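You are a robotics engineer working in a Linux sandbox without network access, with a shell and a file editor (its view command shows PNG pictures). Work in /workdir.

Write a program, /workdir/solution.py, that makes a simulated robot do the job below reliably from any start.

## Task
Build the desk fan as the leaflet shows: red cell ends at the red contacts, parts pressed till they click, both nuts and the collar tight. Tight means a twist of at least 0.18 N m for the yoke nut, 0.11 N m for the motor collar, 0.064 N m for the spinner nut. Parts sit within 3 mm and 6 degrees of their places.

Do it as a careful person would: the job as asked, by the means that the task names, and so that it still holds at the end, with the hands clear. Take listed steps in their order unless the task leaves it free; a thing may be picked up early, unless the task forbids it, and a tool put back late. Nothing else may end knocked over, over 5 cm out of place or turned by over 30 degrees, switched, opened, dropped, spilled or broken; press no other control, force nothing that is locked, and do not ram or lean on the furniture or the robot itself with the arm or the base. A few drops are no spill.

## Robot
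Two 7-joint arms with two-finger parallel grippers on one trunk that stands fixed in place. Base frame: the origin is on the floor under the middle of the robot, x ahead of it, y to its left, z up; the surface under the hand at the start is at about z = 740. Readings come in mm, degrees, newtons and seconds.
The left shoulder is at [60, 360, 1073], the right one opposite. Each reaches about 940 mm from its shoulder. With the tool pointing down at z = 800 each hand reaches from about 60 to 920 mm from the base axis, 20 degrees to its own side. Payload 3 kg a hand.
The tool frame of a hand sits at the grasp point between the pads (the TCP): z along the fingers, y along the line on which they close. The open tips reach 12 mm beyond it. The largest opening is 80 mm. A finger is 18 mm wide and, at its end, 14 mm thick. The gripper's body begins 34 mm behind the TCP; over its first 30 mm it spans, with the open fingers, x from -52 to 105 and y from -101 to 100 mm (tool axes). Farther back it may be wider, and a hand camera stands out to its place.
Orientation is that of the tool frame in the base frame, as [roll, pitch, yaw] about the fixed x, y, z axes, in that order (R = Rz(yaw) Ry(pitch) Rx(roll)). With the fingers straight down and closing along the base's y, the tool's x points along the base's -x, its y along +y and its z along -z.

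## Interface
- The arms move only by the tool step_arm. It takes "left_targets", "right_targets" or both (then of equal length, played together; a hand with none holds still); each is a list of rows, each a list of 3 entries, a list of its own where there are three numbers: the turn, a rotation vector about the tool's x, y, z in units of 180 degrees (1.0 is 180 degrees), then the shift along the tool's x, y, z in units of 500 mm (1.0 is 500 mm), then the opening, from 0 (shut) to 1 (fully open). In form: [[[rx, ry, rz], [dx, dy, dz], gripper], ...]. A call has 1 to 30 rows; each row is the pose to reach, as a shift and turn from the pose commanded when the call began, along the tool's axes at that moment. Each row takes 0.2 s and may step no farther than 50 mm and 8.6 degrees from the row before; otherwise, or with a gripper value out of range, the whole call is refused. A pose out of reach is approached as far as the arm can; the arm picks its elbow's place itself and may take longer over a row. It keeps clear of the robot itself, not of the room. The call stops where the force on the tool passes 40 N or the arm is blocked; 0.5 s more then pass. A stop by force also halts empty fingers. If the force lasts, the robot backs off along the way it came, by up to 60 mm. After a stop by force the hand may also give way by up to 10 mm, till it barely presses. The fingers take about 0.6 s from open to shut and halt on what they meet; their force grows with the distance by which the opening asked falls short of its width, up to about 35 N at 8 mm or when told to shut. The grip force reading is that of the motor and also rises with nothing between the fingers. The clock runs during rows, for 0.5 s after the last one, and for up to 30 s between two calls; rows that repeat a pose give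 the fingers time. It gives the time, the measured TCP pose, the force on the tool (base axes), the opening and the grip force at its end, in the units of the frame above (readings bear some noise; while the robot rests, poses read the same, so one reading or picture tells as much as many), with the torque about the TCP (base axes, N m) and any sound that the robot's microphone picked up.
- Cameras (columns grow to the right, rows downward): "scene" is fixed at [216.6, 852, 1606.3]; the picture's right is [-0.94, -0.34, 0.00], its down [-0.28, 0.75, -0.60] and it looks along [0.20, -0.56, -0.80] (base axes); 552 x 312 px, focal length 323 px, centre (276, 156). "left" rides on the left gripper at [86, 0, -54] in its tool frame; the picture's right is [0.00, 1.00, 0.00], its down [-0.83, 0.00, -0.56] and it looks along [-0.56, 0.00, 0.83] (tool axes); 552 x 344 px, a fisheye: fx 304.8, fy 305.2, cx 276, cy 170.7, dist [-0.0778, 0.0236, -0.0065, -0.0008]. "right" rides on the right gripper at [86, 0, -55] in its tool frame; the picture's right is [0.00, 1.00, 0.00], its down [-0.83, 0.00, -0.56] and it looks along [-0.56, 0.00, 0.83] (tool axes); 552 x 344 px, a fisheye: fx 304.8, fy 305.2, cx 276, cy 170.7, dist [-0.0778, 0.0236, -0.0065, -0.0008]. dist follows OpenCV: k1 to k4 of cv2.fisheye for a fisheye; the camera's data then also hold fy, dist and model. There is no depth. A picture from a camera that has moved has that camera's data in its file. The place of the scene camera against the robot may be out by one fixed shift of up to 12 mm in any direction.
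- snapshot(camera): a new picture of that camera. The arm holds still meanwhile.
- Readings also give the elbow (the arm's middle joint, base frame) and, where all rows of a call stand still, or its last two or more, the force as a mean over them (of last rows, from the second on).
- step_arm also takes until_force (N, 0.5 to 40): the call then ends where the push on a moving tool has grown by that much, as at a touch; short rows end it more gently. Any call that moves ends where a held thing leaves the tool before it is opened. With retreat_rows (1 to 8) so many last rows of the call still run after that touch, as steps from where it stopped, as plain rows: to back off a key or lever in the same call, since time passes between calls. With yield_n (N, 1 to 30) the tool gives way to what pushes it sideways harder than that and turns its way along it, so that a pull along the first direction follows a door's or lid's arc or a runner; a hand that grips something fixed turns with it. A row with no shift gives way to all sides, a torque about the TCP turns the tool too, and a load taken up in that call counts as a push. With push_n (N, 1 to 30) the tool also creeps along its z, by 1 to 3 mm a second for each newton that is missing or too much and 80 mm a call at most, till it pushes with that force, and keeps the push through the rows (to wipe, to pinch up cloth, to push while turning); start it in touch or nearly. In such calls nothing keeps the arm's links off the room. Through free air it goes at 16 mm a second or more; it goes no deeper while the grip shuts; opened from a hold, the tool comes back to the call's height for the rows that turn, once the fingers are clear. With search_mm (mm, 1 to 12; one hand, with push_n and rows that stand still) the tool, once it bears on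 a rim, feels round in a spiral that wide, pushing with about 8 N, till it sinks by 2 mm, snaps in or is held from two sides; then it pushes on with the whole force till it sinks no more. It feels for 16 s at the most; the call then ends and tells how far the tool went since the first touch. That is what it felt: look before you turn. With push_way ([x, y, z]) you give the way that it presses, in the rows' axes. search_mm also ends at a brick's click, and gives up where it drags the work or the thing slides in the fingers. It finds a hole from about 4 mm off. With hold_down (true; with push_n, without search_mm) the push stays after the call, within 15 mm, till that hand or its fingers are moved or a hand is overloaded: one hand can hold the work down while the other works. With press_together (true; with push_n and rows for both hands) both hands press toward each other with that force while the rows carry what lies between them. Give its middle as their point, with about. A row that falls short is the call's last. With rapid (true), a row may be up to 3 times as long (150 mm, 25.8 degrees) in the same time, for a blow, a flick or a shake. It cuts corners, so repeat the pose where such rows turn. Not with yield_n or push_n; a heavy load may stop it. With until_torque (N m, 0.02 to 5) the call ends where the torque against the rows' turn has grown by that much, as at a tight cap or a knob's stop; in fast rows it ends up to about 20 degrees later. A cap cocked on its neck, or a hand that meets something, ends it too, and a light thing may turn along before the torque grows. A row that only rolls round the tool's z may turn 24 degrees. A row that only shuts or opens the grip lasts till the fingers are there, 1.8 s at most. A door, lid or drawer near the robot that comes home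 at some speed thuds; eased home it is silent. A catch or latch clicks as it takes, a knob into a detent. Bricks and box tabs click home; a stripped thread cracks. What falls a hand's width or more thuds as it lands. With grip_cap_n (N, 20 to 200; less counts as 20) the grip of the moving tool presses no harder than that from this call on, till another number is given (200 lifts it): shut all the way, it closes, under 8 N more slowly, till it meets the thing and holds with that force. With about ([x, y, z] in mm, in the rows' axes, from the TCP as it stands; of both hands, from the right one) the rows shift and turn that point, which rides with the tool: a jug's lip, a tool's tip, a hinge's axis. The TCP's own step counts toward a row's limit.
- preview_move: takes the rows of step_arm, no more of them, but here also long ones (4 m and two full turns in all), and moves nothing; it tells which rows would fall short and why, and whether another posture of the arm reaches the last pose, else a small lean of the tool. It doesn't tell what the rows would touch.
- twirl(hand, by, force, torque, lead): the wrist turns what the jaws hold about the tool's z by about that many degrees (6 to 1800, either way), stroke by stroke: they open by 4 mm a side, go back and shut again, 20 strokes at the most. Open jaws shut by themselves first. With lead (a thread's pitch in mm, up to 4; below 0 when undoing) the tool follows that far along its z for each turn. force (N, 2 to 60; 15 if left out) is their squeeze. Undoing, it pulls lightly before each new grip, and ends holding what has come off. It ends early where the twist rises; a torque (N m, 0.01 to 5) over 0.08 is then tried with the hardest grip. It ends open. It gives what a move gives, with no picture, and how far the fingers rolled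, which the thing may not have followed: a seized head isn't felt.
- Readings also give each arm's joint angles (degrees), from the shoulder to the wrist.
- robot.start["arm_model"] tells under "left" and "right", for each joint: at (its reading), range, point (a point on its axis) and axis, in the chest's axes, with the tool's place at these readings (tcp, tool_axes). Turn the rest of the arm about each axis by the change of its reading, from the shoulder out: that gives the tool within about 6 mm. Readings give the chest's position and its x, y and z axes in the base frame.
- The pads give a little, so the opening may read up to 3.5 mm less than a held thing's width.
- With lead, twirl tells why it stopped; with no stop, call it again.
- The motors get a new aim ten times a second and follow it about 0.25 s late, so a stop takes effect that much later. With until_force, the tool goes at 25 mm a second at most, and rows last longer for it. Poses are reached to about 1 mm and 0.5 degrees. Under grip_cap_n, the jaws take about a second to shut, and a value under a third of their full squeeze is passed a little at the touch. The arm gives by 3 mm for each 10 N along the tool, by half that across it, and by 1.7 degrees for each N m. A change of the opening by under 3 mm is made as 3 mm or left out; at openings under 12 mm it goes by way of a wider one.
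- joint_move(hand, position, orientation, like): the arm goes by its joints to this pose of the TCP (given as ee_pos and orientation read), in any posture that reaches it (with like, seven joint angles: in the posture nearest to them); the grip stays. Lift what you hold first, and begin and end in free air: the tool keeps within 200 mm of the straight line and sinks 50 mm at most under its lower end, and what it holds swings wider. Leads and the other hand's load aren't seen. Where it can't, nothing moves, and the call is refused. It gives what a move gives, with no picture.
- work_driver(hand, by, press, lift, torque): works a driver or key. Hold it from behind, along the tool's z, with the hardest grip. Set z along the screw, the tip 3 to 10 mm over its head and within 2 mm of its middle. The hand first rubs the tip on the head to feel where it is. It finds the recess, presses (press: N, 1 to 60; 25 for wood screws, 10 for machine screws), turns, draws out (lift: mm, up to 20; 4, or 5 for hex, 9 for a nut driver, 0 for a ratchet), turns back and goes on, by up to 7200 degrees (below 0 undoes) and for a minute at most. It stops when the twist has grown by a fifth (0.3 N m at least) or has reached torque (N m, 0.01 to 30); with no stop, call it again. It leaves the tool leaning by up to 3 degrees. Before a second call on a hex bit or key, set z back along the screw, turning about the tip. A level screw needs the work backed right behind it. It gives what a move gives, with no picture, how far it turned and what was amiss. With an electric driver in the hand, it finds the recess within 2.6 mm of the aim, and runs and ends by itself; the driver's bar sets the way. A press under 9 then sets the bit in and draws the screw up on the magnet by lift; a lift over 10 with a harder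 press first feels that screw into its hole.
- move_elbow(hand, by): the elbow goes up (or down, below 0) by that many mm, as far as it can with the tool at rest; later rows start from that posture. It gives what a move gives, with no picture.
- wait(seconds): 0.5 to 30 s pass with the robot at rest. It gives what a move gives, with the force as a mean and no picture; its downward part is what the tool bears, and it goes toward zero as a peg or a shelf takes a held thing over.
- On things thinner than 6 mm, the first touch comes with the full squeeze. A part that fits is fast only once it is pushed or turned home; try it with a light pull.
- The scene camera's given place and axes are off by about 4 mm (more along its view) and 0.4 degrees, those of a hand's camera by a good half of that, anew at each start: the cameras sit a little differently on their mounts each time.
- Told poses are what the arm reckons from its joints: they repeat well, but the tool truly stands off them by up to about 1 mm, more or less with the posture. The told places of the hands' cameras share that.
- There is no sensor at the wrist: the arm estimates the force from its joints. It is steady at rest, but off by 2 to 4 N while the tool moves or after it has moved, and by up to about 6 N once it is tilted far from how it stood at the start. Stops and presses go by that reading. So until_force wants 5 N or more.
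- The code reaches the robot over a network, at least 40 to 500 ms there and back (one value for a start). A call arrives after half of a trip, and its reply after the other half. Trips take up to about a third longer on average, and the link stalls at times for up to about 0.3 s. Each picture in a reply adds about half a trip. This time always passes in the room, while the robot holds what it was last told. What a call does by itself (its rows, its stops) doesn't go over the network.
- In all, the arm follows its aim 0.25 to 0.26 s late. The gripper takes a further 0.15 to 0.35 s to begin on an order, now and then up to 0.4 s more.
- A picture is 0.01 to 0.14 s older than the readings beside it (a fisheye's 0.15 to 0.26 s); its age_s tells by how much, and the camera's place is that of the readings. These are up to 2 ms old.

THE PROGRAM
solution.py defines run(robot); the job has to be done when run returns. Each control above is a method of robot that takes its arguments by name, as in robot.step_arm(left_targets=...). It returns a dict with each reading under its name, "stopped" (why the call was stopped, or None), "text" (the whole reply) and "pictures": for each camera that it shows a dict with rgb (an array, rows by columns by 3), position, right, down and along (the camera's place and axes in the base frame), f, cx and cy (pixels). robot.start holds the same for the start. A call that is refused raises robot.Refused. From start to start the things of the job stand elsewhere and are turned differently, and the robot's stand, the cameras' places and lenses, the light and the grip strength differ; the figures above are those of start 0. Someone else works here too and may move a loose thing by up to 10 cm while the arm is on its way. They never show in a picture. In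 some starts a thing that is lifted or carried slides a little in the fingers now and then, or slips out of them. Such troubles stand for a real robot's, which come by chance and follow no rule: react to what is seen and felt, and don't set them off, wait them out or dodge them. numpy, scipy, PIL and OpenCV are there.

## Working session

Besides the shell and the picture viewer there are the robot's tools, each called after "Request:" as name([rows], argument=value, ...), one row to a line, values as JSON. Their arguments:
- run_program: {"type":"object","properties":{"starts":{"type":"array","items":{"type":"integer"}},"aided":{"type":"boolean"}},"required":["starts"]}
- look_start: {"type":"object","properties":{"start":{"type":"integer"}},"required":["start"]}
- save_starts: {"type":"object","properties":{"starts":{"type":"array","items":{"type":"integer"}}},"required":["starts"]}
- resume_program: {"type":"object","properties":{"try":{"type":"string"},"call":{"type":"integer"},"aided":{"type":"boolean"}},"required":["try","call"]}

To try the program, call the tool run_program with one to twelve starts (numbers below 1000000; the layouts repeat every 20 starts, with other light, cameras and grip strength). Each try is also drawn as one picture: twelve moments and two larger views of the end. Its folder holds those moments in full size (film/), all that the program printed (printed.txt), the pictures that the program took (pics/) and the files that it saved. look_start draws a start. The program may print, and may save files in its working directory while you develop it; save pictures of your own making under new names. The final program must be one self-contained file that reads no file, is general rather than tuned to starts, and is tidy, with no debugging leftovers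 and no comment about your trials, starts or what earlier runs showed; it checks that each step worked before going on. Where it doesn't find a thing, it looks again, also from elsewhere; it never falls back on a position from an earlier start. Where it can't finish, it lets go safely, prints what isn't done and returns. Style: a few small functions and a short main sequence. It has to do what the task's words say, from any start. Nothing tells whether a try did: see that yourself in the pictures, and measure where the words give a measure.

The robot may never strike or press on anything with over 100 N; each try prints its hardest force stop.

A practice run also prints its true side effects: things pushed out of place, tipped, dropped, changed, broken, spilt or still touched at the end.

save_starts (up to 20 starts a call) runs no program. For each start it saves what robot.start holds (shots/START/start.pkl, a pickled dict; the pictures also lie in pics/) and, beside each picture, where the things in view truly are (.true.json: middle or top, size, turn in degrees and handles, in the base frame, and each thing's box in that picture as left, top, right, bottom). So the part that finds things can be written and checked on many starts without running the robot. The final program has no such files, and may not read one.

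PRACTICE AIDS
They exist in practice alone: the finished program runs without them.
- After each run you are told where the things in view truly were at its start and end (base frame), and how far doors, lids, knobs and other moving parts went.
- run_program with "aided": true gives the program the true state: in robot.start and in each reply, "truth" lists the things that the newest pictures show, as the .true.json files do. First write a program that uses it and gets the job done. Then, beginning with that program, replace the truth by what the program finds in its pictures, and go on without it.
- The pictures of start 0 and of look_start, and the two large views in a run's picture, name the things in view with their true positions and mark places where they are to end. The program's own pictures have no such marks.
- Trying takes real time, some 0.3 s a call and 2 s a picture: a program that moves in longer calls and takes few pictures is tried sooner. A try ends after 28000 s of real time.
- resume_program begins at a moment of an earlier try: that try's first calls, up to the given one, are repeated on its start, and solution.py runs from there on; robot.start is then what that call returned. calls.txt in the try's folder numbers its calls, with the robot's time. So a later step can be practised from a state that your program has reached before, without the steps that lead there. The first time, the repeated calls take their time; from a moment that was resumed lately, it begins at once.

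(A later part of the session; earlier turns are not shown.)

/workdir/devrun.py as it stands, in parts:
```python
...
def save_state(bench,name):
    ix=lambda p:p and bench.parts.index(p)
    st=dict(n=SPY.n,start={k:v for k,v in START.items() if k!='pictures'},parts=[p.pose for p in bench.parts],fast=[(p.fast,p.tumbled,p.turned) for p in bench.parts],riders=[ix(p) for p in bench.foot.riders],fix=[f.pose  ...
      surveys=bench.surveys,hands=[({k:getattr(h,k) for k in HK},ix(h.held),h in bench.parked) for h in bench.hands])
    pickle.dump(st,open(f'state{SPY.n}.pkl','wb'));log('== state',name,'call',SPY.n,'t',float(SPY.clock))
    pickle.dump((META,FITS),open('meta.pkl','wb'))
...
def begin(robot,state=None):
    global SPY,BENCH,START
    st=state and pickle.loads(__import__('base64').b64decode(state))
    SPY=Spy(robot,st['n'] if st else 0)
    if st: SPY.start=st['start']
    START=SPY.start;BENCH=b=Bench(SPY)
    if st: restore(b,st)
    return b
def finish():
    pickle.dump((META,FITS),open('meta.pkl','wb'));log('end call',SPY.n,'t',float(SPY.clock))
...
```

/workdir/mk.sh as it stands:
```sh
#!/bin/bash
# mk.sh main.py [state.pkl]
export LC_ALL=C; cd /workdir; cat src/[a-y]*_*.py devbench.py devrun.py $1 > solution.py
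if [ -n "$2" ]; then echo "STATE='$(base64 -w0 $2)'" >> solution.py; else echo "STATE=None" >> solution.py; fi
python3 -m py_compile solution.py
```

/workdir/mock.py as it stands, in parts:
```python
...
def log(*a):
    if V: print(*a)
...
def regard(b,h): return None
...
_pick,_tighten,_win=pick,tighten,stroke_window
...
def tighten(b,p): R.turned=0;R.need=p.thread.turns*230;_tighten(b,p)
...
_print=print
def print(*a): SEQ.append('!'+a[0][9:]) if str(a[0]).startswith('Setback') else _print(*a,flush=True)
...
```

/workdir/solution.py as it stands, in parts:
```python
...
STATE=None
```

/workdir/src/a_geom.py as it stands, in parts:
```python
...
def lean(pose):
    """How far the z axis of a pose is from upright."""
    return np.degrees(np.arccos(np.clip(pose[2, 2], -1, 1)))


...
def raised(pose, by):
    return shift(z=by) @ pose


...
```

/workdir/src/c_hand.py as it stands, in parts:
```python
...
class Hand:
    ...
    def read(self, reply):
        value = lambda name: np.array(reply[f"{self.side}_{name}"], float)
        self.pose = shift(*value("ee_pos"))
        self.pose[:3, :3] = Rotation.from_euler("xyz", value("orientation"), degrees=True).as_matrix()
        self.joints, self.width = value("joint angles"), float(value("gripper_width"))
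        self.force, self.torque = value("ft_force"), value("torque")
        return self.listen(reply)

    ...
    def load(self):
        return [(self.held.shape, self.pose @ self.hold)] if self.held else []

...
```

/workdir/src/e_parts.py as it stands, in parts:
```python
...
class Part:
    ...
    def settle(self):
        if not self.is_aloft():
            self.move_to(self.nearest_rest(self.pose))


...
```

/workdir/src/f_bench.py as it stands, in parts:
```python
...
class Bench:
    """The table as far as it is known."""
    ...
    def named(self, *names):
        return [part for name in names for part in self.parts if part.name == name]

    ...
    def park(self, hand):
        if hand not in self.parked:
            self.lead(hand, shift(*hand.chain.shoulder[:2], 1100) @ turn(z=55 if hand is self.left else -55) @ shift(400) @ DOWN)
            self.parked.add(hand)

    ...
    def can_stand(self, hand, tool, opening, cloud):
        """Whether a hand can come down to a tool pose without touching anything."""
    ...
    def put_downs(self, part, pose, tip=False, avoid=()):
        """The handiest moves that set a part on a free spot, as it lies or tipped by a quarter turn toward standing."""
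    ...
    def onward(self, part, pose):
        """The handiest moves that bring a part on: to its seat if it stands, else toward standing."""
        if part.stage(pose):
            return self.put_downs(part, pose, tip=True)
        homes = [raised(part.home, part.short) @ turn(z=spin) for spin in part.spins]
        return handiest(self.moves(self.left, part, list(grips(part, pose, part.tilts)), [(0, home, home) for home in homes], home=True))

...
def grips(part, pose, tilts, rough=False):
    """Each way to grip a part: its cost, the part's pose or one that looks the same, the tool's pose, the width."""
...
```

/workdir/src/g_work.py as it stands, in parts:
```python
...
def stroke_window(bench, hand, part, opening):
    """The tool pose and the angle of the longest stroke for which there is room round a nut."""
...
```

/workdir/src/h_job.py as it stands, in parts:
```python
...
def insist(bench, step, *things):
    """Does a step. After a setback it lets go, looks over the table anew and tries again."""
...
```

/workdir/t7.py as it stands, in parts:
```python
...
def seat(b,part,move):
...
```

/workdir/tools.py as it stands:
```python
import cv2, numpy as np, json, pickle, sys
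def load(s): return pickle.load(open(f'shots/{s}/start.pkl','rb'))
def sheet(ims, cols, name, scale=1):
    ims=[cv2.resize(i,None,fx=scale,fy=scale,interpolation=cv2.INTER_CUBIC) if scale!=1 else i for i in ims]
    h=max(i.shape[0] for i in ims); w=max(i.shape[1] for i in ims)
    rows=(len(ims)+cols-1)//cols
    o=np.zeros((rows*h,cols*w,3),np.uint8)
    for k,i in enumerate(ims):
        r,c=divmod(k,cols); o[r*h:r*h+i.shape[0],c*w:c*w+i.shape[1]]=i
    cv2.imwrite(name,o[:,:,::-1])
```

```bash
cd /workdir && cat src/g_work.py src/h_job.py src/z_main.py
```

```text
# ---------------------------------------------------------------- looking

def measure(bench, part, views, freedom, least=0.0, starts=(), reaches=(10, 6, 4, 3, 2), loyalty=1.0, **options):
    """Corrects a part's pose from pictures, beginning at that pose and at other starts.

    The fit that shows most of the part's edges and paints counts. Returns its score, which has to reach the least.
    Paints fade in the hand's shadow, so clear edges make up for them, and those of a held part are left out."""
    others = [thing.item for thing in bench.things([part, *part.riders]) if apart(thing.pose, part.pose) < 250]
    fits = []
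    for start in (part.pose, *starts):
        motion, edges = fit(part.items(start), views, freedom, others, reaches=reaches, **options)
        paint = paint_share(part.items(motion @ start), views, others) if part in bench.things() else 1
        fits.append((edges * np.sqrt(paint), edges, motion @ start))
    score, edges, pose = max(fits, key=lambda entry: entry[0] * (loyalty if entry is fits[0] else 1))
    score = max(score, edges ** 2)
    check(score >= least * 0.9 ** bench.setbacks, f"the {part.name} is not where it should be")
    part.move_to(pose)
    return score


def leeway(part, spread, lift=0.0):
    """The freedom of a part that slides and turns on the table, or in all ways if it lies on something else.
    With lift, several views also tell its height."""
    loose = spread * part.is_aloft()
    return spread, spread, max(lift, loose), loose, loose, spread * (len(part.rests()) > 1)


def viewpoints(bench, hand, target, distance, yaws):
    """Tool poses from which a hand's camera looks at a point."""
    cloud = bench.cloud()
    for yaw in yaws:
        for tilt in (10, 25, -10, 40):
            tool = turn(z=hand.chain.bearing(shift(*target)) - hand.chain.sense * yaw) @ turn(y=tilt) @ DOWN
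            tool = shift(*(target - apply(tool, CAMERA + distance * GAZE))) @ tool
            if bench.can_stand(hand, raised(tool, -25), 80, cloud):
                yield tool
                break


def look_round(bench, hands, target, distance, count):
    """Pictures of a point from several sides, by the first of the hands that can take enough."""
    yaws = (0, 90, -90, 170, 45, -45) if count > 2 else (60, -40, 0, 120, -90)
    choices = [(hand, list(islice(viewpoints(bench, hand, target, far, yaws), count))) for far in (distance, distance + 50) for hand in hands]
    hand, tools = max(choices, key=lambda choice: min(len(choice[1]), 2 + count // 4))
    check(tools, "there is no room to look")
    views = []
    for tool in sorted(tools, key=lambda tool: hand.chain.posture(tool)[6]):
        bench.travel(hand, tool, 80)
        views.append(hand.look())
    return views


def survey(bench):
    """Looks over the whole table, each time from other places, and finds the foot and all loose things."""
    aside, views = np.array([(0, 0), (-35, 45), (20, -40)][bench.surveys % 3]), []
    bench.surveys += 1
    for hand, rows in ((bench.right, (-260, 0)), (bench.left, (250, 520))):
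        for y, way in zip(rows, (1, -1)):
            for x, tilt in ((370, 30), (520, 25), (670, 18))[::way]:
                tool = shift(*(x, y) + aside, HIGH) @ turn(y=tilt) @ DOWN
                if hand.chain.slack(hand.chain.posture(tool)) > 3:
                    bench.travel(hand, tool, 80)
                    views.append(hand.look())
    plan = Plan(views)
    bench.leaflet.pose = find_leaflet(plan)
    plan.area = plan.bound(bench.leaflet.pose)
    bench.spots = plan.grid[::12, ::12][ndimage.binary_erosion(plan.area, iterations=30)[::12, ::12]][:, :2]
    found = identify([part for part in bench.parts if part not in bench.foot.riders], plan)
    for part, pose in found.items():
        part.move_to(pose)
    cells = [pose for part, pose in found.items() if part.beds]
    if len(cells) == 2 and apart(*cells) < 50:
        bench.tray.pose = shift(*(cells[0] + cells[1])[:2, 3] / 2, TABLE) @ turn(z=heading(cells[0]))


def all_rests(part):
    """All ways in which a part may rest where it is."""
    middle = span(apply(part.pose, part.cloud))[0]
    return [shift(*(middle - span(apply(rest, part.cloud))[0])) @ rest for rest in part.rests()]


def calibrate(bench, hand, parts):
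    """Finds how a hand's camera sits on its mount, from one of some parts seen from all sides and from the fingers."""
    part = parts[bench.setbacks % len(parts)]
    check(part.pose is not None, f"the {part.name} was not found")
    views = look_round(bench, [hand], part.pose[:3, 3] + 15 * UP, 190, 4)
    loose = 2.5, 2.5, 2.5, 0.3, 0.3, 0.3
    measure(bench, part, views, leeway(part, 5), mount_freedom=loose, reaches=(16, 12, 8))
    measure(bench, part, views[::2], leeway(part, 3), starts=all_rests(part))
    measure(bench, part, views, leeway(part, 3), 0.55, mount_freedom=loose, reaches=(8, 6, 4, 3, 2, 2))
    hand.mount_error = inv(views[0].told) @ views[0].pose


def rim_clarity(part, pose, views):
    """How clearly the views show a part's rim at a pose. A middling value if none of them faces it."""
    clear = [np.full(6, 0.47)]
    for view in views:
        points, tangents = visible_edges([part.side.rim], pose, view, [(part.shape, pose)])
        sight = apply(inv(pose), view.eye) - points
        facing = np.abs(sight[:, 2]) > 0.3 * np.linalg.norm(sight, axis=1)
        if facing.any():
            clear.append(find_edges(view, apply(pose, points[facing]), tangents[facing] @ pose[:3, :3].T, 1.5)[1])
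    return np.concatenate(clear).mean()


def inspect(bench, part):
    """Looks closely at the foot or a loose part, to be sure that it is there and how it lies."""
    check(part.pose is not None, f"the {part.name} was not found")
    points = part.points()
    middle, size = (points.min(0) + points.max(0)) / 2, np.ptp(points, axis=0).max()
    views = look_round(bench, bench.hands, middle, 130 + size / 2, 3 if len(part.attitudes()) > 1 else 2)
    starts = likeliest(part, all_rests(part), views, 9, 8 if part.riders else 16)
    measure(bench, part, views, leeway(part, 5), 0.25, starts, reaches=(14, 9, 5, 3, 2))
    if part.tumbled and part.side and part.side.rim:
        ends = part.pose, part.pose @ shift(z=part.cloud[:, 2].max()) @ turn(y=180)
        part.pose = max(ends, key=lambda pose: rim_clarity(part, pose, views))
    measure(bench, part, views, leeway(part, 1, 0.5), reaches=(4, 3, 2))
    part.settle()


def follow_foot(bench, views, turned=0.0):
    """Finds the foot with all that is on it again, after it may have slid a little, or turned clockwise by up to
    the given angle. Returns how far it did turn."""
    foot, before = bench.foot, bench.foot.pose
    starts = [before @ turn(z=-angle) for angle in np.arange(6, turned + 3, 6)]
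    measure(bench, foot, views, leeway(foot, 3, 0.5 * (len(views) > 1)), 0.25, starts, reaches=(12, 8, 5, 3, 2))
    foot.settle()
    return heading(inv(foot.pose) @ before)


def regard(bench, hand, pushed=False):
    """Takes a picture and finds how the held part sits in the fingers now. It may have slid, and it may have swung
    round the pads if it hangs aside or was pushed against something."""
    part, view = hand.held, hand.look()
    part.pose, view.load = hand.pose @ hand.hold, ()
    pads, swings = hand.pose @ shift(z=2 if part.hangs else 8), part.hangs or pushed
    starts = [raised(part.pose, z) for z in (-4, 4)]
    starts += [pads @ turn(y=angle) @ inv(pads) @ part.pose for angle in (-12, -8, -4, 4, 8, 12) if swings]
    measure(bench, part, [view], (0.1, 0.2, 0.5, 0.1, 0.25 + 2 * swings, 0.1), 0.15, starts, loyalty=1.2, pivot=upright(pads))
    hand.hold = inv(hand.pose) @ part.pose
    view.load = hand.load()
    return view


# ---------------------------------------------------------------- taking and putting down

def pick(bench, part, move):
    hand, grip, part.pose = move.hand, inv(move.source) @ move.pick, move.source
    bench.travel(hand, raised(move.pick, 55), move.width + 2 * GAP)
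    from_above = hand.look()
    measure(bench, part, [from_above], leeway(part, 2), 0.25)
    tool = part.pose @ grip
    hand.approach(tool)
    check(apart(hand.pose, tool) < 2.5, f"the fingers met something on their way to the {part.name}")
    measure(bench, part, [from_above, hand.look()], leeway(part, 1, 0.5), reaches=(5, 3, 2))
    hand.grip(0)
    check((0.8 if move.home else 0.4) * move.width - 1 < hand.width < move.width + 2.5, f"the fingers missed the {part.name}")
    pivot = shift(*part.pose[:3, 3] - hand.pose[:3, 3]) @ upright(hand.pose)
    measure(bench, part, [hand.look()], np.multiply(leeway(part, 1, 1), (0.25, 1, 0.25, 1, 1, 1)), reaches=(6, 4, 3, 2), pivot=pivot)
    hand.held, hand.hold, hand.held_width = part, inv(hand.pose) @ part.pose, hand.width
    hand.way_back = move._replace(goal=part.pose, result=part.pose, home=False)
    hand.rise(30)


def release(hand):
    hand.held = None
    hand.go(hand.eased())
    hand.grip(max(hand.width + 7, 14))
    hand.rise(40)


def put_down(bench, move):
    hand, part = move.hand, move.hand.held
    tool = move.goal @ inv(hand.hold)
    tool = raised(tool, too_low(tool))
    bench.travel(hand, raised(tool, 25))
    hand.approach(tool)
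    part.pose = move.result
    release(hand)


def carry_off(bench, part, *avoid):
    """Sets a part on a free spot, far from the poses to avoid."""
    inspect(bench, part)
    move = next(bench.put_downs(part, part.pose, avoid=avoid), None)
    check(move, f"there is no way to move the {part.name} aside")
    pick(bench, part, move)
    put_down(bench, move)


def make_room(bench, part):
    """Moves away the loose thing that crowds a part most, or its seat if there is no room at that."""
    place = part.pose if bench.has_room_at_seat(part) else part.home

    def crowding(other):
        points = other.points()
        return (points[:, 2] - np.linalg.norm(points[:, :2] - place[:2, 3], axis=1) / 1.5).max()

    other = max(bench.things([part, bench.foot, *bench.foot.riders, *bench.fixtures]), key=crowding, default=None)
    check(other and apart(other.pose, place) < 220, f"there is no way to grip the {part.name}")
    carry_off(bench, other, part.pose, part.home)


def fetch(bench, part):
    """Takes a part with the left hand as it is needed, if need be by way of other places on the table."""
    for _ in range(7):
        inspect(bench, part)
        move = bench.has_room_at_seat(part) and bench.plan(part)
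        if not move:
            make_room(bench, part)
            continue
        pick(bench, part, move)
        if move.home:
            return move
        put_down(bench, move)
    raise Trouble(f"the {part.name} could not be brought to its seat")


# ---------------------------------------------------------------- mounting

ASIDES = (0, 0), (-0.8, 0), (0.8, 0), (0, 0.8), (0, -0.8), (0, 0), (-1.6, 0), (1.6, 0)


def line_up(bench, part, seat, aside, pushed):
    """Brings the held part to hover over its seat, or a little aside. Returns its pose on that seat."""
    hand, views = bench.left, []
    for height in (65, 15):
        bench.travel(hand, raised(part.onto.pose @ seat, part.entry + height) @ inv(hand.hold))
        views.append(regard(bench, hand, pushed))
    measure(bench, bench.foot, views, (0.5, 0.5, 0.2, 0, 0, 0.3), 0.25, reaches=(7, 5, 3, 2))
    goal = part.onto.pose @ seat
    hand.hover(shift(*upright(hand.pose)[:2, :2] @ aside, part.entry + 2) @ goal)
    return goal


def sink(bench, part, goal):
    """Lowers the hovering part with no more than a light push. Tells whether it went in."""
    hand, within = bench.left, 2 if part.thread else 3.5 if part.press else 5
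    gap = lambda: (hand.pose @ hand.hold - goal)[2, 3]
    hand.lower(raised(hand.aim, -gap() - (0 if part.short and part.press else 1 if part.hangs else 3)), 7)
    if part.hangs:
        regard(bench, hand)
    before = np.inf
    while not part.hangs and within < gap() < before - 0.8:
        before = gap()
        hand.push(9)
    log('  gap', part.name, gap(), (hand.pose @ hand.hold - goal)[:2, 3], lean(inv(goal) @ hand.pose @ hand.hold), hand.force, hand.clicks)
    return gap() <= within and lean(inv(goal) @ hand.pose @ hand.hold) < 3


def press(hand, part):
    """Pushes harder and harder until there is a click, and tells whether there was."""
    for force in range(12, part.press + 1, 6):
        hand.push(force)
        if hand.clicks:
            return True
    hand.rise(-2)
    return hand.clicks > 0


def set_in(bench, part, move):
    """Sets the held part on its seat, or on the start of its thread, and presses it home if the fingers can."""
    hand, seat, first_hold = bench.left, inv(part.onto.pose) @ move.goal, bench.left.hold
    hand.clicks = 0
    for attempt, aside in enumerate(ASIDES):
        goal = line_up(bench, part, seat, aside, pushed=attempt > 0)
        if not part.hangs and angle_between(first_hold, hand.hold) > 7:
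            break
        went_in = sink(bench, part, goal)
        if went_in and part.press and not part.short and not part.hangs:
            went_in = press(hand, part)
            log('  pressed', part.name, (hand.pose @ hand.hold - goal)[2, 3], hand.force, hand.clicks)
        if went_in or hand.clicks and part.press:
            part.pose, part.turned = goal if part.thread else raised(goal, -part.short), 0.0
            bench.foot.riders.append(part)
            release(hand)
            part.fast = part.press > 0 and hand.clicks > 0
            return
    raise Trouble(f"the {part.name} does not go in")


def check_seat(bench, part, condition, trouble):
    """A part that isn't on its seat as it should be counts as loose again, to be found and set in anew."""
    if not condition:
        bench.foot.riders.remove(part)
        part.tumbled = True
        raise Trouble(trouble)


def press_home(bench, part):
    """Presses a part that lies on its seat till it clicks: a wide one with the palm, others with the shut fingers."""
    hand, cloud = bench.left, bench.cloud([part])
    reach, opening, yaws, tilts = (-34.5, 60, ALONG_X, TILTS[:1]) if part.hangs else (12, 0, ANY_YAW, TILTS[:3])
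    spot = shift(*part.home[:2, 3], part.points()[:, 2].max() + reach)
    tools = [spot @ turn(z=heading(part.pose) + yaw) @ turn(y=tilt) @ DOWN for tilt in tilts for yaw in yaws]
    tools.sort(key=lambda tool: hand.chain.strain(tool) + 3 * angle_between(tool, upright(tool)) + angle_between(tool, hand.pose) / 10)
    tool = next((tool for tool in tools if bench.can_stand(hand, tool, opening, cloud)), None)
    check(tool is not None, f"there is no room to press the {part.name}")
    bench.travel(hand, raised(tool, part.short + 15), opening)
    hand.lower(raised(tool, -2), 7)
    log('  touch', part.name, hand.pose[2, 3] - tool[2, 3], hand.force, hand.clicks)
    part.fast = hand.pose[2, 3] - tool[2, 3] < part.short + 5 and press(hand, part)
    log('  pressed', part.name, hand.pose[2, 3] - tool[2, 3], hand.force, hand.clicks)
    hand.rise(60)
    check_seat(bench, part, part.fast, f"the {part.name} did not click")


def stroke_window(bench, hand, part, opening):
    """The tool pose and the angle of the longest stroke for which there is room round a nut."""
    cloud, angles = bench.cloud([part]), np.arange(0, 360, 2)
    tools = [raised(part.home, part.thread.grip) @ DOWN @ turn(z=angle) for angle in angles]
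    free = np.array([comes_down(raised(tool, -1.5), opening, cloud) for tool in tools])
    for stroke in (70, 46, 26, 22):
        room_for = ndimage.minimum_filter1d(free, stroke // 2 + 4, mode="wrap")
        middles = [tools[k] for k in np.flatnonzero(room_for & np.roll(room_for, 1) | room_for & (stroke < 26))]
        middles = [tool for tool in middles if hand.chain.strain(tool) < np.inf]
        for middle in sorted(middles, key=hand.chain.strain):
            ends = [middle @ turn(z=side * stroke / 2) for side in SIDES]
            if all(bench.can_stand(hand, end, opening, cloud) for end in ends):
                return ends[0], stroke
    raise Trouble(f"there is no room to turn the {part.name}")


def turn_nut(bench, part, twists):
    """Turns a nut by up to six strokes, pushing as it turns, and notes the twist after each. Near the thread's end, or
    where the twist rises, the foot may have turned along, so the hand lifts off. Returns the last stroke's angle."""
    hand, thread, width = bench.left, part.thread, part.grips[0][1]
    opening = width + 9
    start, widest = stroke_window(bench, hand, part, opening)
    bench.travel(hand, raised(start, 70), opening)
    check(hand.approach(start), f"the fingers met something on their way to the {part.name}")
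    for count in range(1, 7):
        angle = min(widest, max(26, 360 * (thread.turns - part.turned)))
        hand.play([hand.aim] * 5 + rolls(hand.aim, angle), 0, push_n=thread.push)
        check(abs(hand.width - width) < 4, f"the fingers missed the {part.name}")
        part.turned += angle / 360
        twists.append(hand.torque[2])
        log('  stroke', count, angle, 'Tz', twists[-1], twists[-1] - np.median(twists), 'z', hand.pose[2, 3] - start[2, 3], hand.force, hand.width)
        eased = hand.eased()
        if count == 6 or part.turned > thread.turns - 0.2 or twists[-1] > np.median(twists) + 0.2:
            break
        back = rolls(eased, -angle)
        back += between(back[-1], start)
        hand.play([eased] * 2 + back, [0] + [opening] * (len(back) + 1))
    hand.play([eased] * 2, [0, opening])
    hand.rise(70, rest=2)
    return angle


def tighten(bench, part):
    """Screws a nut down till it has twice shown that it is tight: by its twist, or by turning the pressed foot along."""
    twists, proofs = [], 0
    for _ in range(45):
        angle = turn_nut(bench, part, twists)
        view = bench.left.look()
        slip = follow_foot(bench, [view], angle + 6)
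        proofs = proofs + 1 if slip > 3 or twists[-1] > np.median(twists) + part.thread.twist + 0.2 else proofs
        measure(bench, part, [view], (0, 0, 2, 0, 0, 0), reaches=(6, 4, 3, 2))
        log('  height', (part.pose - part.home)[2, 3], part.turned, slip, proofs); truth(part.name, 'foot')
        if proofs == 2:
            check((part.pose - part.home)[2, 3] < 2, f"the {part.name} is tight before it is down")
            part.pose, part.fast = part.home, True
            return
    raise Trouble(f"the {part.name} does not get tight")


def confirm(bench, part):
    """Looks at the fan as it is now, to follow the foot and to see that a part that is still free is on its seat."""
    target = np.r_[bench.foot.pose[:2, 3], bench.foot.points()[:, 2].max() - 25]
    views = look_round(bench, [bench.left], target, 185, 2)
    follow_foot(bench, views)
    if not part.fast:
        height = part.pose[2, 3]
        score = measure(bench, part, views, (1, 1, 1, 0, 0, 1.0 * (part.spins != ANY_YAW)), reaches=(5, 3, 2))
        off = (part.pose - part.home)[:3, 3]
        log('  seat', part.name, off, round(wrap(heading(inv(part.home) @ part.pose), 180), 1))
        check_seat(bench, part, score > 0.22 and np.hypot(*off[:2]) < 2.2 and off[2] < part.short + 2.5, f"the {part.name} is not on its seat")
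        part.pose = at_height(part.pose, height)


def mount(bench, part):
    if not bench.foot.riders and not bench.foot_is_handy():
        carry_off(bench, bench.foot, bench.foot.pose)
        inspect(bench, bench.foot)
    elif bench.setbacks:
        inspect(bench, bench.foot)
    part.tumbled |= bench.setbacks > 2
    if part not in bench.foot.riders:
        set_in(bench, part, fetch(bench, part))
    if part.press and not part.fast:
        press_home(bench, part)
    confirm(bench, part)
    if part.thread and not part.fast:
        tighten(bench, part)
        confirm(bench, part)


# ---------------------------------------------------------------- the job

def let_go(bench):
    """Puts back what a hand holds, and lifts the hands off the work."""
    for hand in bench.hands:
        hand.aim = hand.eased() if hand.force[2] < 4 else hand.aim
        if hand.held:
            hand.grip(0)
            hand.rise(45)
            put_down(bench, hand.way_back)
        elif hand not in bench.parked:
            release(hand)


def insist(bench, step, *things):
    """Does a step. After a setback it lets go, looks over the table anew and tries again."""
    for bench.setbacks in range(7):
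        try:
            if bench.setbacks:
                let_go(bench)
                survey(bench)
            return step(bench, *things)
        except (Trouble, bench.left.robot.Refused) as trouble:
            print(f"Setback: {trouble}")
    raise Trouble("too many setbacks")


def find_all(bench):
    if not bench.setbacks:
        survey(bench)
    missing = [part.name for part in bench.parts if part.pose is None]
    check(not missing or bench.setbacks > 1, f"not found: {', '.join(missing)}")


def run(robot):
    bench = Bench(robot)
    to_do = bench.parts[1:]
    try:
        insist(bench, find_all)
        insist(bench, calibrate, bench.right, bench.named("guard", "cover", "foot"))
        insist(bench, calibrate, bench.left, bench.named("foot"))
        insist(bench, find_all)
        while to_do:
            insist(bench, mount, to_do[0])
            to_do.pop(0)
    except Trouble:
        print("Not done:", ", ".join(part.name for part in to_do))
    for step in (let_go, lambda bench: bench.park(bench.left)):
        with suppress(Trouble, robot.Refused):
            step(bench)
```

```bash
cd /workdir && cat mock.py && cat devrun.py devbench.py
```

```text
# mock.py STARTS : the whole job on an ideal kinematic robot (planner and logic test)
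exec(open("dev.py").read())
exec(open('devbench.py').read())
import time,json,traceback,os
V=os.environ.get('V')
def log(*a):
    if V: print(*a)
def truth(*a): pass
class Mock:
    class Refused(Exception): pass
    def __init__(s,n):
        s.start=load(n);s.st={k:v for k,v in s.start.items() if k!='pictures'};s.clock=0;s.n=0;s.turned=0;s.swings=0;s.need=1e9;s.short=[]
    def attach(s,b): s.b=b;s.aim={h.side:h.pose for h in b.hands};s.j={h.side:h.joints for h in b.hands};s.want=30
    def reply(s,h,w=None,**k):
        T=s.aim[h.side];s.n+=1
        s.st.update({h.side+'_ee_pos':T[:3,3],h.side+'_orientation':Rotation.from_matrix(T[:3,:3]).as_euler('xyz',degrees=True),h.side+'_joint angles':s.j[h.side]})
        if w is not None: s.st[h.side+'_gripper_width']=w if w>0 else s.want
        return dict(s.st,stopped=None,**k)
    def step_arm(s,**k):
        h=s.b.left if 'left_targets' in k else s.b.right;rows=k[h.side+'_targets'];A=s.aim[h.side];prev=A;assert 1<=len(rows)<=30
        for r,d,w in rows:
            T=A@shift(*np.array(d)*500)@turn(*np.array(r)*180);rv=rotvec(inv(prev)@T);assert 0<=w<=1
            assert apart(T,prev)<=50 and (np.linalg.norm(rv)<=8.6 or np.linalg.norm(rv[:2])<.01 and apart(T,prev)<.01 and abs(rv[2])<=24),(apart(T,prev),rv)
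            j=h.chain.solve(T,s.j[h.side]);prev=T
            if j is None: s.short.append(T[:3,3].round())
            else: s.j[h.side]=j
        s.aim[h.side]=T;s.clock+=.2*len(rows)+.8
        if 'push_n' in k: s.turned+=max(0,rotvec(inv(A)@T)[2])
        s.st['left_torque']=[0,0,.5*('push_n' in k and s.turned>s.need)]
        return s.reply(h,w*80,heard='snap' if 'push_n' in k else None)
    def joint_move(s,hand,position,orientation,like):
        h=getattr(s.b,hand);T=shift(*position);T[:3,:3]=Rotation.from_euler('xyz',orientation,degrees=True).as_matrix();s.aim[hand]=T;s.j[hand]=np.array(like);s.clock+=5;s.swings+=1
        return s.reply(h)
Hand.look=lambda s:None
def measure(bench,part,*a,**k): return 1
def regard(b,h): return None
def likeliest(*a): return []
def rim_clarity(*a): return 0
def calibrate(bench,hand,parts): look_round(bench, [hand], parts[bench.setbacks%len(parts)].pose[:3, 3] + 15 * UP, 190, 4)
def displace(b,p,rng,pose,far,out=False):
    for _ in range(300):
        a=rng.uniform(0,6.3) if not out else np.radians(b.left.chain.bearing(p.pose))+rng.normal(0,.5+_/50);q=shift(far*np.cos(a),far*np.sin(a))@pose
        if cKDTree(b.cloud([p])[:,:2]).query(apply(q,p.cloud)[:,:2])[0].min()>15 and np.linalg.norm(b.spots-q[:2,3],axis=1).min()<50: p.pose=q;return
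def survey(b):
    if b.spots is None:
        poses,b.leaflet.pose,b.spots=pickle.load(open(f'data/lay{S}.pkl','rb'))
        for p,q in zip(b.parts,poses): p.pose=q;p.settle()
        cells=[p.pose for p in b.parts if p.beds];b.tray.pose = shift(*(cells[0] + cells[1])[:2, 3] / 2, TABLE) @ turn(z=heading(cells[0]))
        rng=np.random.default_rng(S+int(os.environ.get('SEED',0))*100)
        if os.environ.get('F'): displace(b,b.foot,rng,b.foot.pose,100,True)
        if os.environ.get('T'):
          for p in b.parts[1:]:
            p.tumbled=True;A=p.attitudes();k=len(A)-1 if p.beds else rng.integers(len(A)>1,len(A))
            displace(b,p,rng,shift(*p.pose[:2,3])@turn(z=rng.uniform(0,360))@A[k],rng.uniform(20,100))
_pick,_tighten,_win=pick,tighten,stroke_window
def pick(b,part,m):
    tl=lambda T:round(np.degrees(np.arcsin(T[2,0])));R.want=m.width-.8
    pl=m.goal@inv(m.source)@m.pick;SEQ.append((f'({part.name})' if part is not p else '')+f'{m.hand.side[0]}{tl(m.pick)}'+(f'/{tl(pl)}' if tl(m.pick)!=tl(pl) else '')+(f'd{too_low(pl):.0f}' if too_low(pl)>2 else ''));_pick(b,part,m)
def tighten(b,p): R.turned=0;R.need=p.thread.turns*230;_tighten(b,p)
def stroke_window(*a):
    r=_win(*a)
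    if f'w{r[1]}' not in SEQ: SEQ.append(f'w{r[1]}')
    return r
_print=print
def print(*a): SEQ.append('!'+a[0][9:]) if str(a[0]).startswith('Setback') else _print(*a,flush=True)
for S in map(int,sys.argv[1:]):
    R=Mock(S);b=Bench(R);R.attach(b);OUT=[];SEQ=[];T0=time.time()
    try:
        insist(b,find_all);insist(b,calibrate,b.right,b.named('guard','cover','foot'));insist(b,calibrate,b.left,b.named('foot'))
        for p in b.parts[1:]:
            SEQ=[];t0=time.time()
            try: insist(b,mount,p)
            except Trouble:
                SEQ=['FAIL']+sorted(set(SEQ));p.pose=p.home
                if p not in b.foot.riders: b.foot.riders.append(p)
            if R.short: SEQ.append(f'short{R.short[0]}');R.short=[]
            if SEQ!=['l0'] or time.time()-t0>8: OUT.append(p.name+':'+'>'.join(SEQ)+(f'({time.time()-t0:.0f}s)' if time.time()-t0>8 else ''))
    except Exception: _print(traceback.format_exc().splitlines()[-5:],set(SEQ))
    print(S,f'r{np.linalg.norm(b.foot.pose[:2,3]-[60,360]):.0f} t{R.clock:.0f} sw{R.swings} cpu{time.time()-T0:.0f}',' '.join(OUT))

# ================= dev harness
import pickle,os,time,traceback
np.set_printoptions(precision=1,suppress=True,linewidth=200)
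LOG=open('log.txt','w',buffering=1)
DETAIL=open('detail.txt','w',buffering=1)
def log(*a): print(*[f'{x:.2f}' if isinstance(x,float) else x for x in a],file=LOG)
class Spy:
    def __init__(s,robot,n=0): s.r=robot;s.start=robot.start;s.Refused=robot.Refused;s.n=n;s.truth={};s.clock=0;s.note(robot.start);s.verbose=False
    def note(s,rep):
        s.fresh=rep.get('truth',[]);names=set(t['name'] for t in rep.get('truth',[]))
        for n in names: s.truth[n]=[t for t in rep['truth'] if t['name']==n]
    def __getattr__(s,k):
        def f(**kw):
            rep=getattr(s.r,k)(**kw);s.n+=1;s.note(rep);s.clock=rep.get('clock',s.clock)
            extra={a:b for a,b in rep.items() if not a.startswith(('left_','right_','chest','left joints','right joints','stops so')) and a not in('text','pictures','truth','clock','arm_model','taken') and b is not None and not a.startswith('stopped in')}
            if 'stopped' in extra: extra['stopped']=extra['stopped'][11:].split('; the comm')[0].replace('the force on the tool changed by as much as was asked','touch')
            for sd in('left','right'):
                if (sd+'_targets' in kw or kw.get('hand')==sd) and sd+'_ee_pos' in rep:
                    print(s.n,s.clock,k,sd[0],len(kw.get(sd+'_targets',[])),{a:b for a,b in kw.items() if 'targets' not in a and a not in('push_way','hand','like','position','orientation')} or '',rep[sd+'_ee_pos'],rep[sd+'_orientation'],'F',rep[sd+'_ft_force'],'T',rep[sd+'_torque'],'w',rep[sd+'_gripper_width'],rep[sd+'_gripper_force'],extra or '',file=DETAIL)
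            if extra.get('stopped','').endswith('touch') and len(extra)==1: extra=None
            if extra: log('   #',s.n,k,extra)
            return rep
        return f
def overlay(view,items,centre,size,out=400,others=()):
    c=view.project(np.array(centre,float));h=size/2*305/np.linalg.norm(view.eye-centre);s=out/(2*h)
    M=np.array([[s,0,out/2-s*c[0]],[0,s,out/2-s*c[1]]])
    im=cv2.warpAffine(view.rgb,M,(out,out),flags=cv2.INTER_CUBIC).clip(0,255).astype(np.uint8)
    for k,(shape,pose) in enumerate(items):
        P,_=visible_edges(shape,pose,view,[it for j,it in enumerate(items) if j!=k]+list(others))
        for u in (view.project(apply(pose,P))*s+M[:,2]):
            cv2.circle(im,(int(round(u[0])),int(round(u[1]))),1,[(255,0,255),(255,255,0),(0,255,255)][k%3],-1)
    return im
_fit=fit;FITS=[]
_look=Hand.look
def look(self):
    p=self.listen(self.robot.snapshot(camera=self.side))['pictures'][self.side];p=dict(p,tool=self.pose,width=self.width)
    v=View(p,self.mount_error,self.load());v.n=SPY.n;v.meta={k:x for k,x in p.items() if k!='rgb'};v.meta['mount']=self.mount_error;v.meta['side']=self.side
    v.meta['parts']=[(q.name,q.pose,q in BENCH.foot.riders) for q in BENCH.parts];v.meta['held']=(self.held and BENCH.parts.index(self.held),self.hold)
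    v.meta['truth']=SPY.fresh
    META[SPY.n]=v.meta;cv2.imwrite(f'p{SPY.n:04d}.png',p['rgb'][:,:,::-1])
    return v
Hand.look=look;META={}
_measure=measure
def measure(bench,part,views,freedom,*a,**o):
    import sys
    who=sys._getframe(1).f_code.co_name;b=part.pose;t=time.time()
    least=a[0] if a else o.pop('least',0);keep=[(p,p.pose) for p in (part,*part.riders)]
    sh=_measure(bench,part,views,freedom,0,*a[1:],**o);d=part.pose
    pv=o.get('pivot');pv=shift(*b[:3,3]) if pv is None else pv;m=inv(pv)@d@inv(b)@pv
    log('  fit',who,views[0].n,part.name,len(part.riders) or '','share',float(sh),'moved',m[:3,3],rotvec(m),f'z{part.rested(d)[2,3]-d[2,3]:+.1f}' if freedom[2] and who in('pick','inspect','follow_foot','line_up') and part is not bench.left.held else '',f'{time.time()-t:.0f}s' if time.time()-t>3 else '',err(part,views[-1]))
    for v in views: FITS.append((v.n,[(bench.parts.index(p),p.pose) for p in (part,*part.riders)],sh))
    if sh<least*.9**bench.setbacks:
        for p,q in keep: p.pose=q
        raise Trouble(f"the {part.name} is not where it should be")
    return sh
def centre(part,pose=None):
    c=(part.cloud.min(0)+part.cloud.max(0))/2;return apply(part.pose if pose is None else pose,c)
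def err(part,view):
    ts=[t for t in view.meta['truth'] if TRUTH.get(t['name'])==part.name]
    if not ts: return ''
    c=centre(part);t=min(ts,key=lambda t:np.linalg.norm(c-t['centre']))
    return f"err {c-t['centre']}"+(f" y{wrap(heading(part.pose)-t['yaw'],90):.1f}" if part.spins!=ANY_YAW else '')+(f" tilt{t['tilt']}" if t['tilt'] else '')
_print=print
def print(*a,**k):
    if not k: log('!!',*a)
    _print(*a,**k)
_fetch,_pick,_mount=fetch,pick,mount
def pick(b,part,move,*a):
    tl=lambda T:round(np.degrees(np.arcsin(T[2,0])))
    log(' pick',part.name,move.hand.side,'tilt',tl(move.pick),tl(move.goal@inv(move.source)@move.pick),'stage',part.stage(move.source),'home' if move.home else move.goal[:2,3]);_pick(b,part,move,*a);log('   width',move.hand.width)
def mount(b,part):
    save_state(b,'before '+part.name)
    try: _mount(b,part)
    except Trouble: log(traceback.format_exc().splitlines()[-7:-1:2] if 0 else '');raise
HK=('aim','opening','mount_error','hold','held_width','clicks','pose','joints','width','force','torque')
def save_state(bench,name):
    ix=lambda p:p and bench.parts.index(p)
    st=dict(n=SPY.n,start={k:v for k,v in START.items() if k!='pictures'},parts=[p.pose for p in bench.parts],fast=[(p.fast,p.tumbled,p.turned) for p in bench.parts],riders=[ix(p) for p in bench.foot.riders],fix=[f.pose for f in bench.fixtures],spots=bench.spots,
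      surveys=bench.surveys,hands=[({k:getattr(h,k) for k in HK},ix(h.held),h in bench.parked) for h in bench.hands])
    pickle.dump(st,open(f'state{SPY.n}.pkl','wb'));log('== state',name,'call',SPY.n,'t',float(SPY.clock))
    pickle.dump((META,FITS),open('meta.pkl','wb'))
def restore(b,st):
    for p,a in zip(b.parts,st['parts']): p.pose=a
    for p,a in zip(b.parts,st['fast']): p.fast,p.tumbled,p.turned=a if isinstance(a,tuple) else (a,False,0)
    b.foot.riders=[b.parts[k] for k in st['riders']]
    for f,a in zip(b.fixtures,st['fix']): f.pose=a
    b.spots,b.surveys=st['spots'],st['surveys']
    for h,(d,held,parked) in zip(b.hands,st['hands']):
        h.__dict__.update(d);h.held=held and b.parts[held]
        if parked: b.parked.add(h)
def begin(robot,state=None):
    global SPY,BENCH,START
    st=state and pickle.loads(__import__('base64').b64decode(state))
    SPY=Spy(robot,st['n'] if st else 0)
    if st: SPY.start=st['start']
    START=SPY.start;BENCH=b=Bench(SPY)
    if st: restore(b,st)
    return b
def finish():
    pickle.dump((META,FITS),open('meta.pkl','wb'));log('end call',SPY.n,'t',float(SPY.clock))
def tell(hand,goal,what=''):
    e=(hand.pose-goal)[:3,3];log('  ',what,'off',e,'rot',rotvec(hand.pose@inv(goal)),'F',hand.force,'T',np.round(hand.torque*100),'w',hand.width)

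def truth(*names):
    log('   truth',[(TRUTH.get(n,n),t['centre'],t['yaw'],t['tilt']) for n,ts in SPY.truth.items() if TRUTH.get(n) in names for t in ts])
# dev only: truth -> poses
TRUTH={'desk fan foot':'foot','steel weight':'weight','teal yoke':'yoke','teal rotor':'rotor','green cell':'cell','control board':'board','foot cover':'cover','teal button':'button','speed knob':'knob','yoke nut':'yoke nut','fan drum':'drum','pivot cap':'cap','fan motor':'motor','motor collar':'collar','spinner nut':'spinner nut','fan guard':'guard','hub cap':'badge'}
def truth_poses(part,t):
    c=t['centre'];H=part.cloud[:,2].max()
    if part.name=='cell': return [shift(*c)@turn(z=t['yaw'])@turn(x=-90)]
    if part.lying and t['tilt']>45:
        off=0 if part.name=='board' else 90
        return [part.rested(shift(*c)@turn(z=t['yaw']+off+k)@turn(x=s*part.lying[0])@shift(z=-H/2)) for s,k in (((1,0),(-1,0)) if part.name=='board' else ((1,0),))]
    return [shift(c[0],c[1],TABLE)@turn(z=t['yaw']+(90 if part.name=='cap' else 0))]
def set_truth(bench,things):
    for name in set(t['name'] for t in things):
        ts=[t for t in things if t['name']==name];ps=[p for p in bench.parts if p.name==TRUTH.get(name,'badge')]
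        for p,t in zip(ps,ts): p.pose=truth_poses(p,t)[0]
```

```bash
cd /workdir && export OMP_NUM_THREADS=1 && cat > full.py <<'EOF'
def run(robot):
    b=begin(robot,STATE)
    try:
        if not STATE:
            insist(b,find_all);insist(b,calibrate,b.right,b.named('guard','cover','foot'));insist(b,calibrate,b.left,b.named('foot'));insist(b,find_all)
        for part in b.parts[1:]:
            if part not in b.foot.riders or (part.thread or part.press) and not part.fast:
                insist(b,mount,part)
        save_state(b,'done')
    except Trouble as t: print('Not done from',part.name if 'part' in dir() else 'start',t)
    except Exception: log(traceback.format_exc());print('crash')
    for step in (let_go, lambda bench: bench.park(bench.left)):
        with suppress(Trouble, robot.Refused): step(b)
    finish()
EOF
./mk.sh full.py && python3 - <<'EOF'
s=open('mock.py').read()
s=s.replace("def regard(b,h): return None","def regard(b,h,*a): return None")
s=s.replace("def tighten(b,p): R.turned=0;R.need=p.thread.turns*230;_tighten(b,p)","def tighten(b,p): R.turned=0;R.need=p.thread.turns*360;p.pose=p.home;_tighten(b,p)")
s=s.replace(".5*('push_n' in k and s.turned>s.need)",".7*('push_n' in k and s.turned>s.need)")
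open('mock.py','w').write(s)
EOF
(python3 mock.py 0 1 2 3 4 > /tmp/m1.txt 2>&1 &  python3 mock.py 5 6 7 8 9 > /tmp/m2.txt 2>&1; wait); cat /tmp/m1.txt /tmp/m2.txt
```

```text
Still running in the background as job /tmp/bash_jobs.1000/fa1b757f6125 (pid 11152).
```

```bash
cat /tmp/m1.txt /tmp/m2.txt; top -bn1 | head -12
```

```text
top - 09:53:57 up 10:24,  0 users,  load average: 2.01, 1.76, 1.23
Tasks: 84 total, 3 running, 81 sleep, 0 d-sleep, 0 stopped, 0 zombie
%Cpu(s): 97.6 us,  0.0 sy,  0.0 ni,  0.0 id,  0.0 wa,  0.0 hi,  0.0 si,  2.4 st 
MiB Mem :   3984.7 total,   3373.8 free,    519.2 used,    361.5 buff/cache     
MiB Swap:      0.0 total,      0.0 free,      0.0 used.   3465.5 avail Mem 

  PID USER      PR  NI    VIRT    RES    SHR S  %CPU  %MEM     TIME+ COMMAND
11160 agent     20   0  423820 109352  54284 R  98.0   2.7   9:40.91 python3.13
11161 agent     20   0  426812 112408  54364 R  93.1   2.8   9:40.49 python3.13
    1 root      10 -10   67688  14604  10052 S   0.0   0.4   2:38.81 process_a+
    2 root      20   0       0      0      0 S   0.0   0.0   0:00.01 kthreadd
    3 root      20   0       0      0      0 S   0.0   0.0   0:00.00 pool_work+
```

```bash
kill -- -$(cat /tmp/bash_jobs.1000/fa1b757f6125/pid); cd /workdir && export OMP_NUM_THREADS=1 && cat dbg.py; cat > seat.py <<'EOF'
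# seat.py LAYOUT: with all earlier parts at home, is there room at each part's seat?
exec(open("dev.py").read())
class R:
    class Refused(Exception): pass
for S in map(int,sys.argv[1:]):
    R.start=load(S);b=Bench(R)
    poses,b.leaflet.pose,b.spots=pickle.load(open(f'data/lay{S}.pkl','rb'))
    for p,q in zip(b.parts,poses): p.pose=q;p.settle()
    out=[]
    for p in b.parts[1:]:
        cloud=b.cloud([p]);G=list(grips(p,raised(p.home,p.short),p.tilts))
        n=sum(b.can_stand(b.left,t,w+4,cloud) for _,_,t,w in G);n0=sum(b.can_stand(b.left,t,w+4,cloud) for c,_,t,w in G if c==0)
        out.append(f'{p.name}:{n0}/{n}')
        p.pose=p.home;b.foot.riders.append(p)
        if p.thread:
            try: out.append('w%d'%stroke_window(b,b.left,p,p.grips[0][1]+9)[1])
            except Trouble: out.append('w-')
    print(S,' '.join(out),flush=True)
EOF
timeout 200 python3 seat.py 0 1 2
```

```text
import sys
S_=int(sys.argv[1]);name=sys.argv[2];sys.argv=sys.argv[:1]
exec(open('mock.py').read())
S=S_;R=Mock(S);b=Bench(R);R.attach(b);survey(b)
for p in b.parts[1:]:
    if p.name==name: break
    p.pose=p.home;b.foot.riders.append(p)
print(p.pose[:3,3],'foot',b.foot.pose[:3,3],heading(b.foot.pose),'r',[np.linalg.norm(p.pose[:2,3]-h.chain.shoulder[:2]).round() for h in b.hands])
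for q in b.things([p]):
    d=cKDTree(q.points()[:,:2]).query(p.points()[:,:2])[0].min()
    if d<90: print(' near',q.name,d.round(),q.points()[:,2].max().round())
cl=b.cloud()
def why(h,tool,op,cl):
    j=h.chain.posture(tool)
    return 'low' if too_low(tool)>.2 else 'ik' if h.chain.slack(j)<5 else 'up' if h.chain.slack(h.chain.solve(raised(tool,70),j))<3 else 'arm' if arm_room(h.chain,j,cl)<=10 else 'hit' if not comes_down(tool,op,cl) else 'ok'
from collections import Counter
for h in b.hands:
    for t in TILTS: print(h.side,t,dict(Counter(why(h,tool,w+10,cl) for c,s,tool,w in grips(p,p.pose,(t,)))))
for t in TILTS: print('home',t,dict(Counter(why(b.left,tool,w+4,b.cloud([p])) for sp in p.spins[:2] for c,s,tool,w in grips(p,raised(p.home,p.short)@turn(z=sp),(t,)))))
0 board:2/9 cell:2/6 cell:2/6 weight:4/29 cover:4/21 button:21/116 knob:21/115 yoke:2/7 yoke nut:10/10 w26 drum:4/19 cap:2/7 cap:2/7 motor:15/15 collar:21/21 w70 rotor:21/98 spinner nut:21/21 w70 guard:21/124 badge:21/124
1 board:2/9 cell:1/4 cell:1/4 weight:2/23 cover:3/21 button:21/111 knob:21/114 yoke:1/9 yoke nut:12/12 w26 drum:2/18 cap:1/5 cap:1/5 motor:16/16 collar:22/22 w70 rotor:22/101 spinner nut:22/22 w70 guard:22/124 badge:22/124
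2 board:2/8 cell:2/5 cell:2/5 weight:3/28 cover:4/19 button:21/114 knob:21/114 yoke:2/11 yoke nut:10/10 w26 drum:4/21 cap:2/7 cap:2/7 motor:15/15 collar:21/21 w70 rotor:21/101 spinner nut:21/21 w70 guard:21/123 badge:21/123
```

```bash
cd /workdir && export OMP_NUM_THREADS=1 && V=1 timeout 100 python3 -u - 0 <<'EOF' 2>&1 | cut -c1-200 | tail -30
import sys,faulthandler
faulthandler.dump_traceback_later(90)
s=open('mock.py').read().replace("SEQ=[];t0=time.time()","SEQ=[];t0=time.time();_print(p.name,round(t0-T0),OUT[-1:],flush=True)").replace("if V: print(*a)","pass")
exec(s)
EOF
```

```text
board 1 []
cell 6 ['board:l0>l-30/47>l15']
cell 7 ['board:l0>l-30/47>l15']
weight 8 ['board:l0>l-30/47>l15']
cover 9 ['board:l0>l-30/47>l15']
button 10 ['board:l0>l-30/47>l15']
knob 11 ['board:l0>l-30/47>l15']
yoke 12 ['board:l0>l-30/47>l15']
yoke nut 13 ['board:l0>l-30/47>l15']
drum 32 ['yoke nut:l0>w26(19s)']
cap 33 ['yoke nut:l0>w26(19s)']
cap 34 ['cap:l-30/48>l0']
motor 37 ['cap:r30>l0']
Timeout (0:01:30)!
Thread 0x00007f403b2f6780 (most recent call first):
  File "<string>", line 136 in forward
  File "<string>", line 142 in solve
  File "<string>", line 193 in posture
  File "<string>", line 203 in strain
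  File "<string>", line 981 in moves
  File "<string>", line 1046 in handiest
  File "<string>", line 1030 in onward
  File "<string>", line 1040 in plan
  File "<string>", line 1321 in fetch
  File "<string>", line 1502 in mount
  File "<string>", line 1532 in insist
  File "<string>", line 72 in <module>
  File "<stdin>", line 4 in <module>
```

```bash
cd /workdir && export OMP_NUM_THREADS=1 && cat >> dbg.py <<'EOF'
if os.environ.get('P'):
    t0=time.time()
    for nm,ms in (('onward',list(b.onward(p,p.pose))),('put',list(b.put_downs(p,p.pose)))):
        print(nm,len(ms),time.time()-t0)
        for m in ms[:3]: print('  ',m.hand.side,m.cost,m.result[:3,3],lean(m.result),len(list(b.onward(p,m.result))))
EOF
P=1 timeout 300 python3 dbg.py 0 motor; diff <(grep -n -A3 'motor = Part' old/src_ctx8/e_parts.py) <(grep -n -A3 'motor = Part' src/e_parts.py)
```

```text
[ 524.48 -232.66  756.29] foot [666.67 235.44 740.4 ] -28.506881966433095 r [np.float64(753.0), np.float64(482.0)]
 near spinner nut 28.0 751.0
left 0 {'ok': 1, 'ik': 1}
left 15 {'ok': 2}
left -15 {'ok': 1, 'ik': 1}
left 30 {'ik': 1, 'ok': 1}
left -30 {'ok': 1, 'ik': 1}
left 45 {'ik': 1, 'ok': 1}
right 0 {'ik': 1, 'ok': 1}
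right 15 {'ok': 2}
right -15 {'ik': 1, 'ok': 1}
right 30 {'ok': 2}
right -30 {'ik': 1, 'ok': 1}
right 45 {'ok': 2}
home 0 {'ok': 30, 'hit': 12, 'ik': 6}
home 15 {'hit': 42, 'ik': 6}
home -15 {'hit': 40, 'ik': 8}
home 30 {'hit': 44, 'ik': 4}
home -30 {'hit': 40, 'ik': 8}
home 45 {'hit': 40, 'ik': 8}
onward 28 1.8329548835754395
   left 346.4854601537488 [418.  -82.  740.4] 1.9090959104164224e-06 0
   left 348.69899099645636 [418.  -82.  740.4] 0.0 0
   left 351.76121623621844 [418.  -82.  740.4] 0.0 0
put 28 8.438632011413574
   left 3.098572212903991 [418.   -82.   756.29] 90.0 28
   left 5.933594101832166 [418.   -82.   756.29] 90.0 28
   left 9.119605605568761 [418.   -82.   756.29] 90.0 28
1,4c1,4
< 131:    motor = Part("motor", painted(STEEL, Round(16, 0, 28), Round(16.01, 9.3, 21.3, "tb"), Round(2.4, 34, 65, "s"))
< 132-                 + painted(YELLOW | ORANGE, Round(7, 28, 34, "ts")), drum, shift(z=3.5), 19,
< 133-                 [((0, 0, 34), 32, ANY_YAW)], press=30, side=Side((0, 0, 18), 32, None, (0, 90), 2))
< 134-    collar = Part("collar", painted(STEEL, Round(25.1, 0, 21, "tbi", 9.2)), drum, shift(z=14), 9,
---
> 132:    motor = Part("motor", painted(STEEL, Round(15.9, 0, 25.4), Round(15.91, 8.3, 20.3, "tb"), Round(2.9, 31.4, 64, "s"))
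> 133-                 + painted(YELLOW | ORANGE, Round(8, 25.4, 31.4)), drum, shift(z=3.5), 15.5,
> 134-                 [((0, 0, 31.2), 32, ANY_YAW)], press=30, short=3, side=Side((0, 0, 17), 32, None, (0, 90), 2))
> 135-    collar = Part("collar", painted(STEEL, Round(25.45, 0, 18.9, "tb", 9.3), Round(24.65, 18.9, 19.8, "ti", 9.3)), drum, shift(z=14), 5,
```

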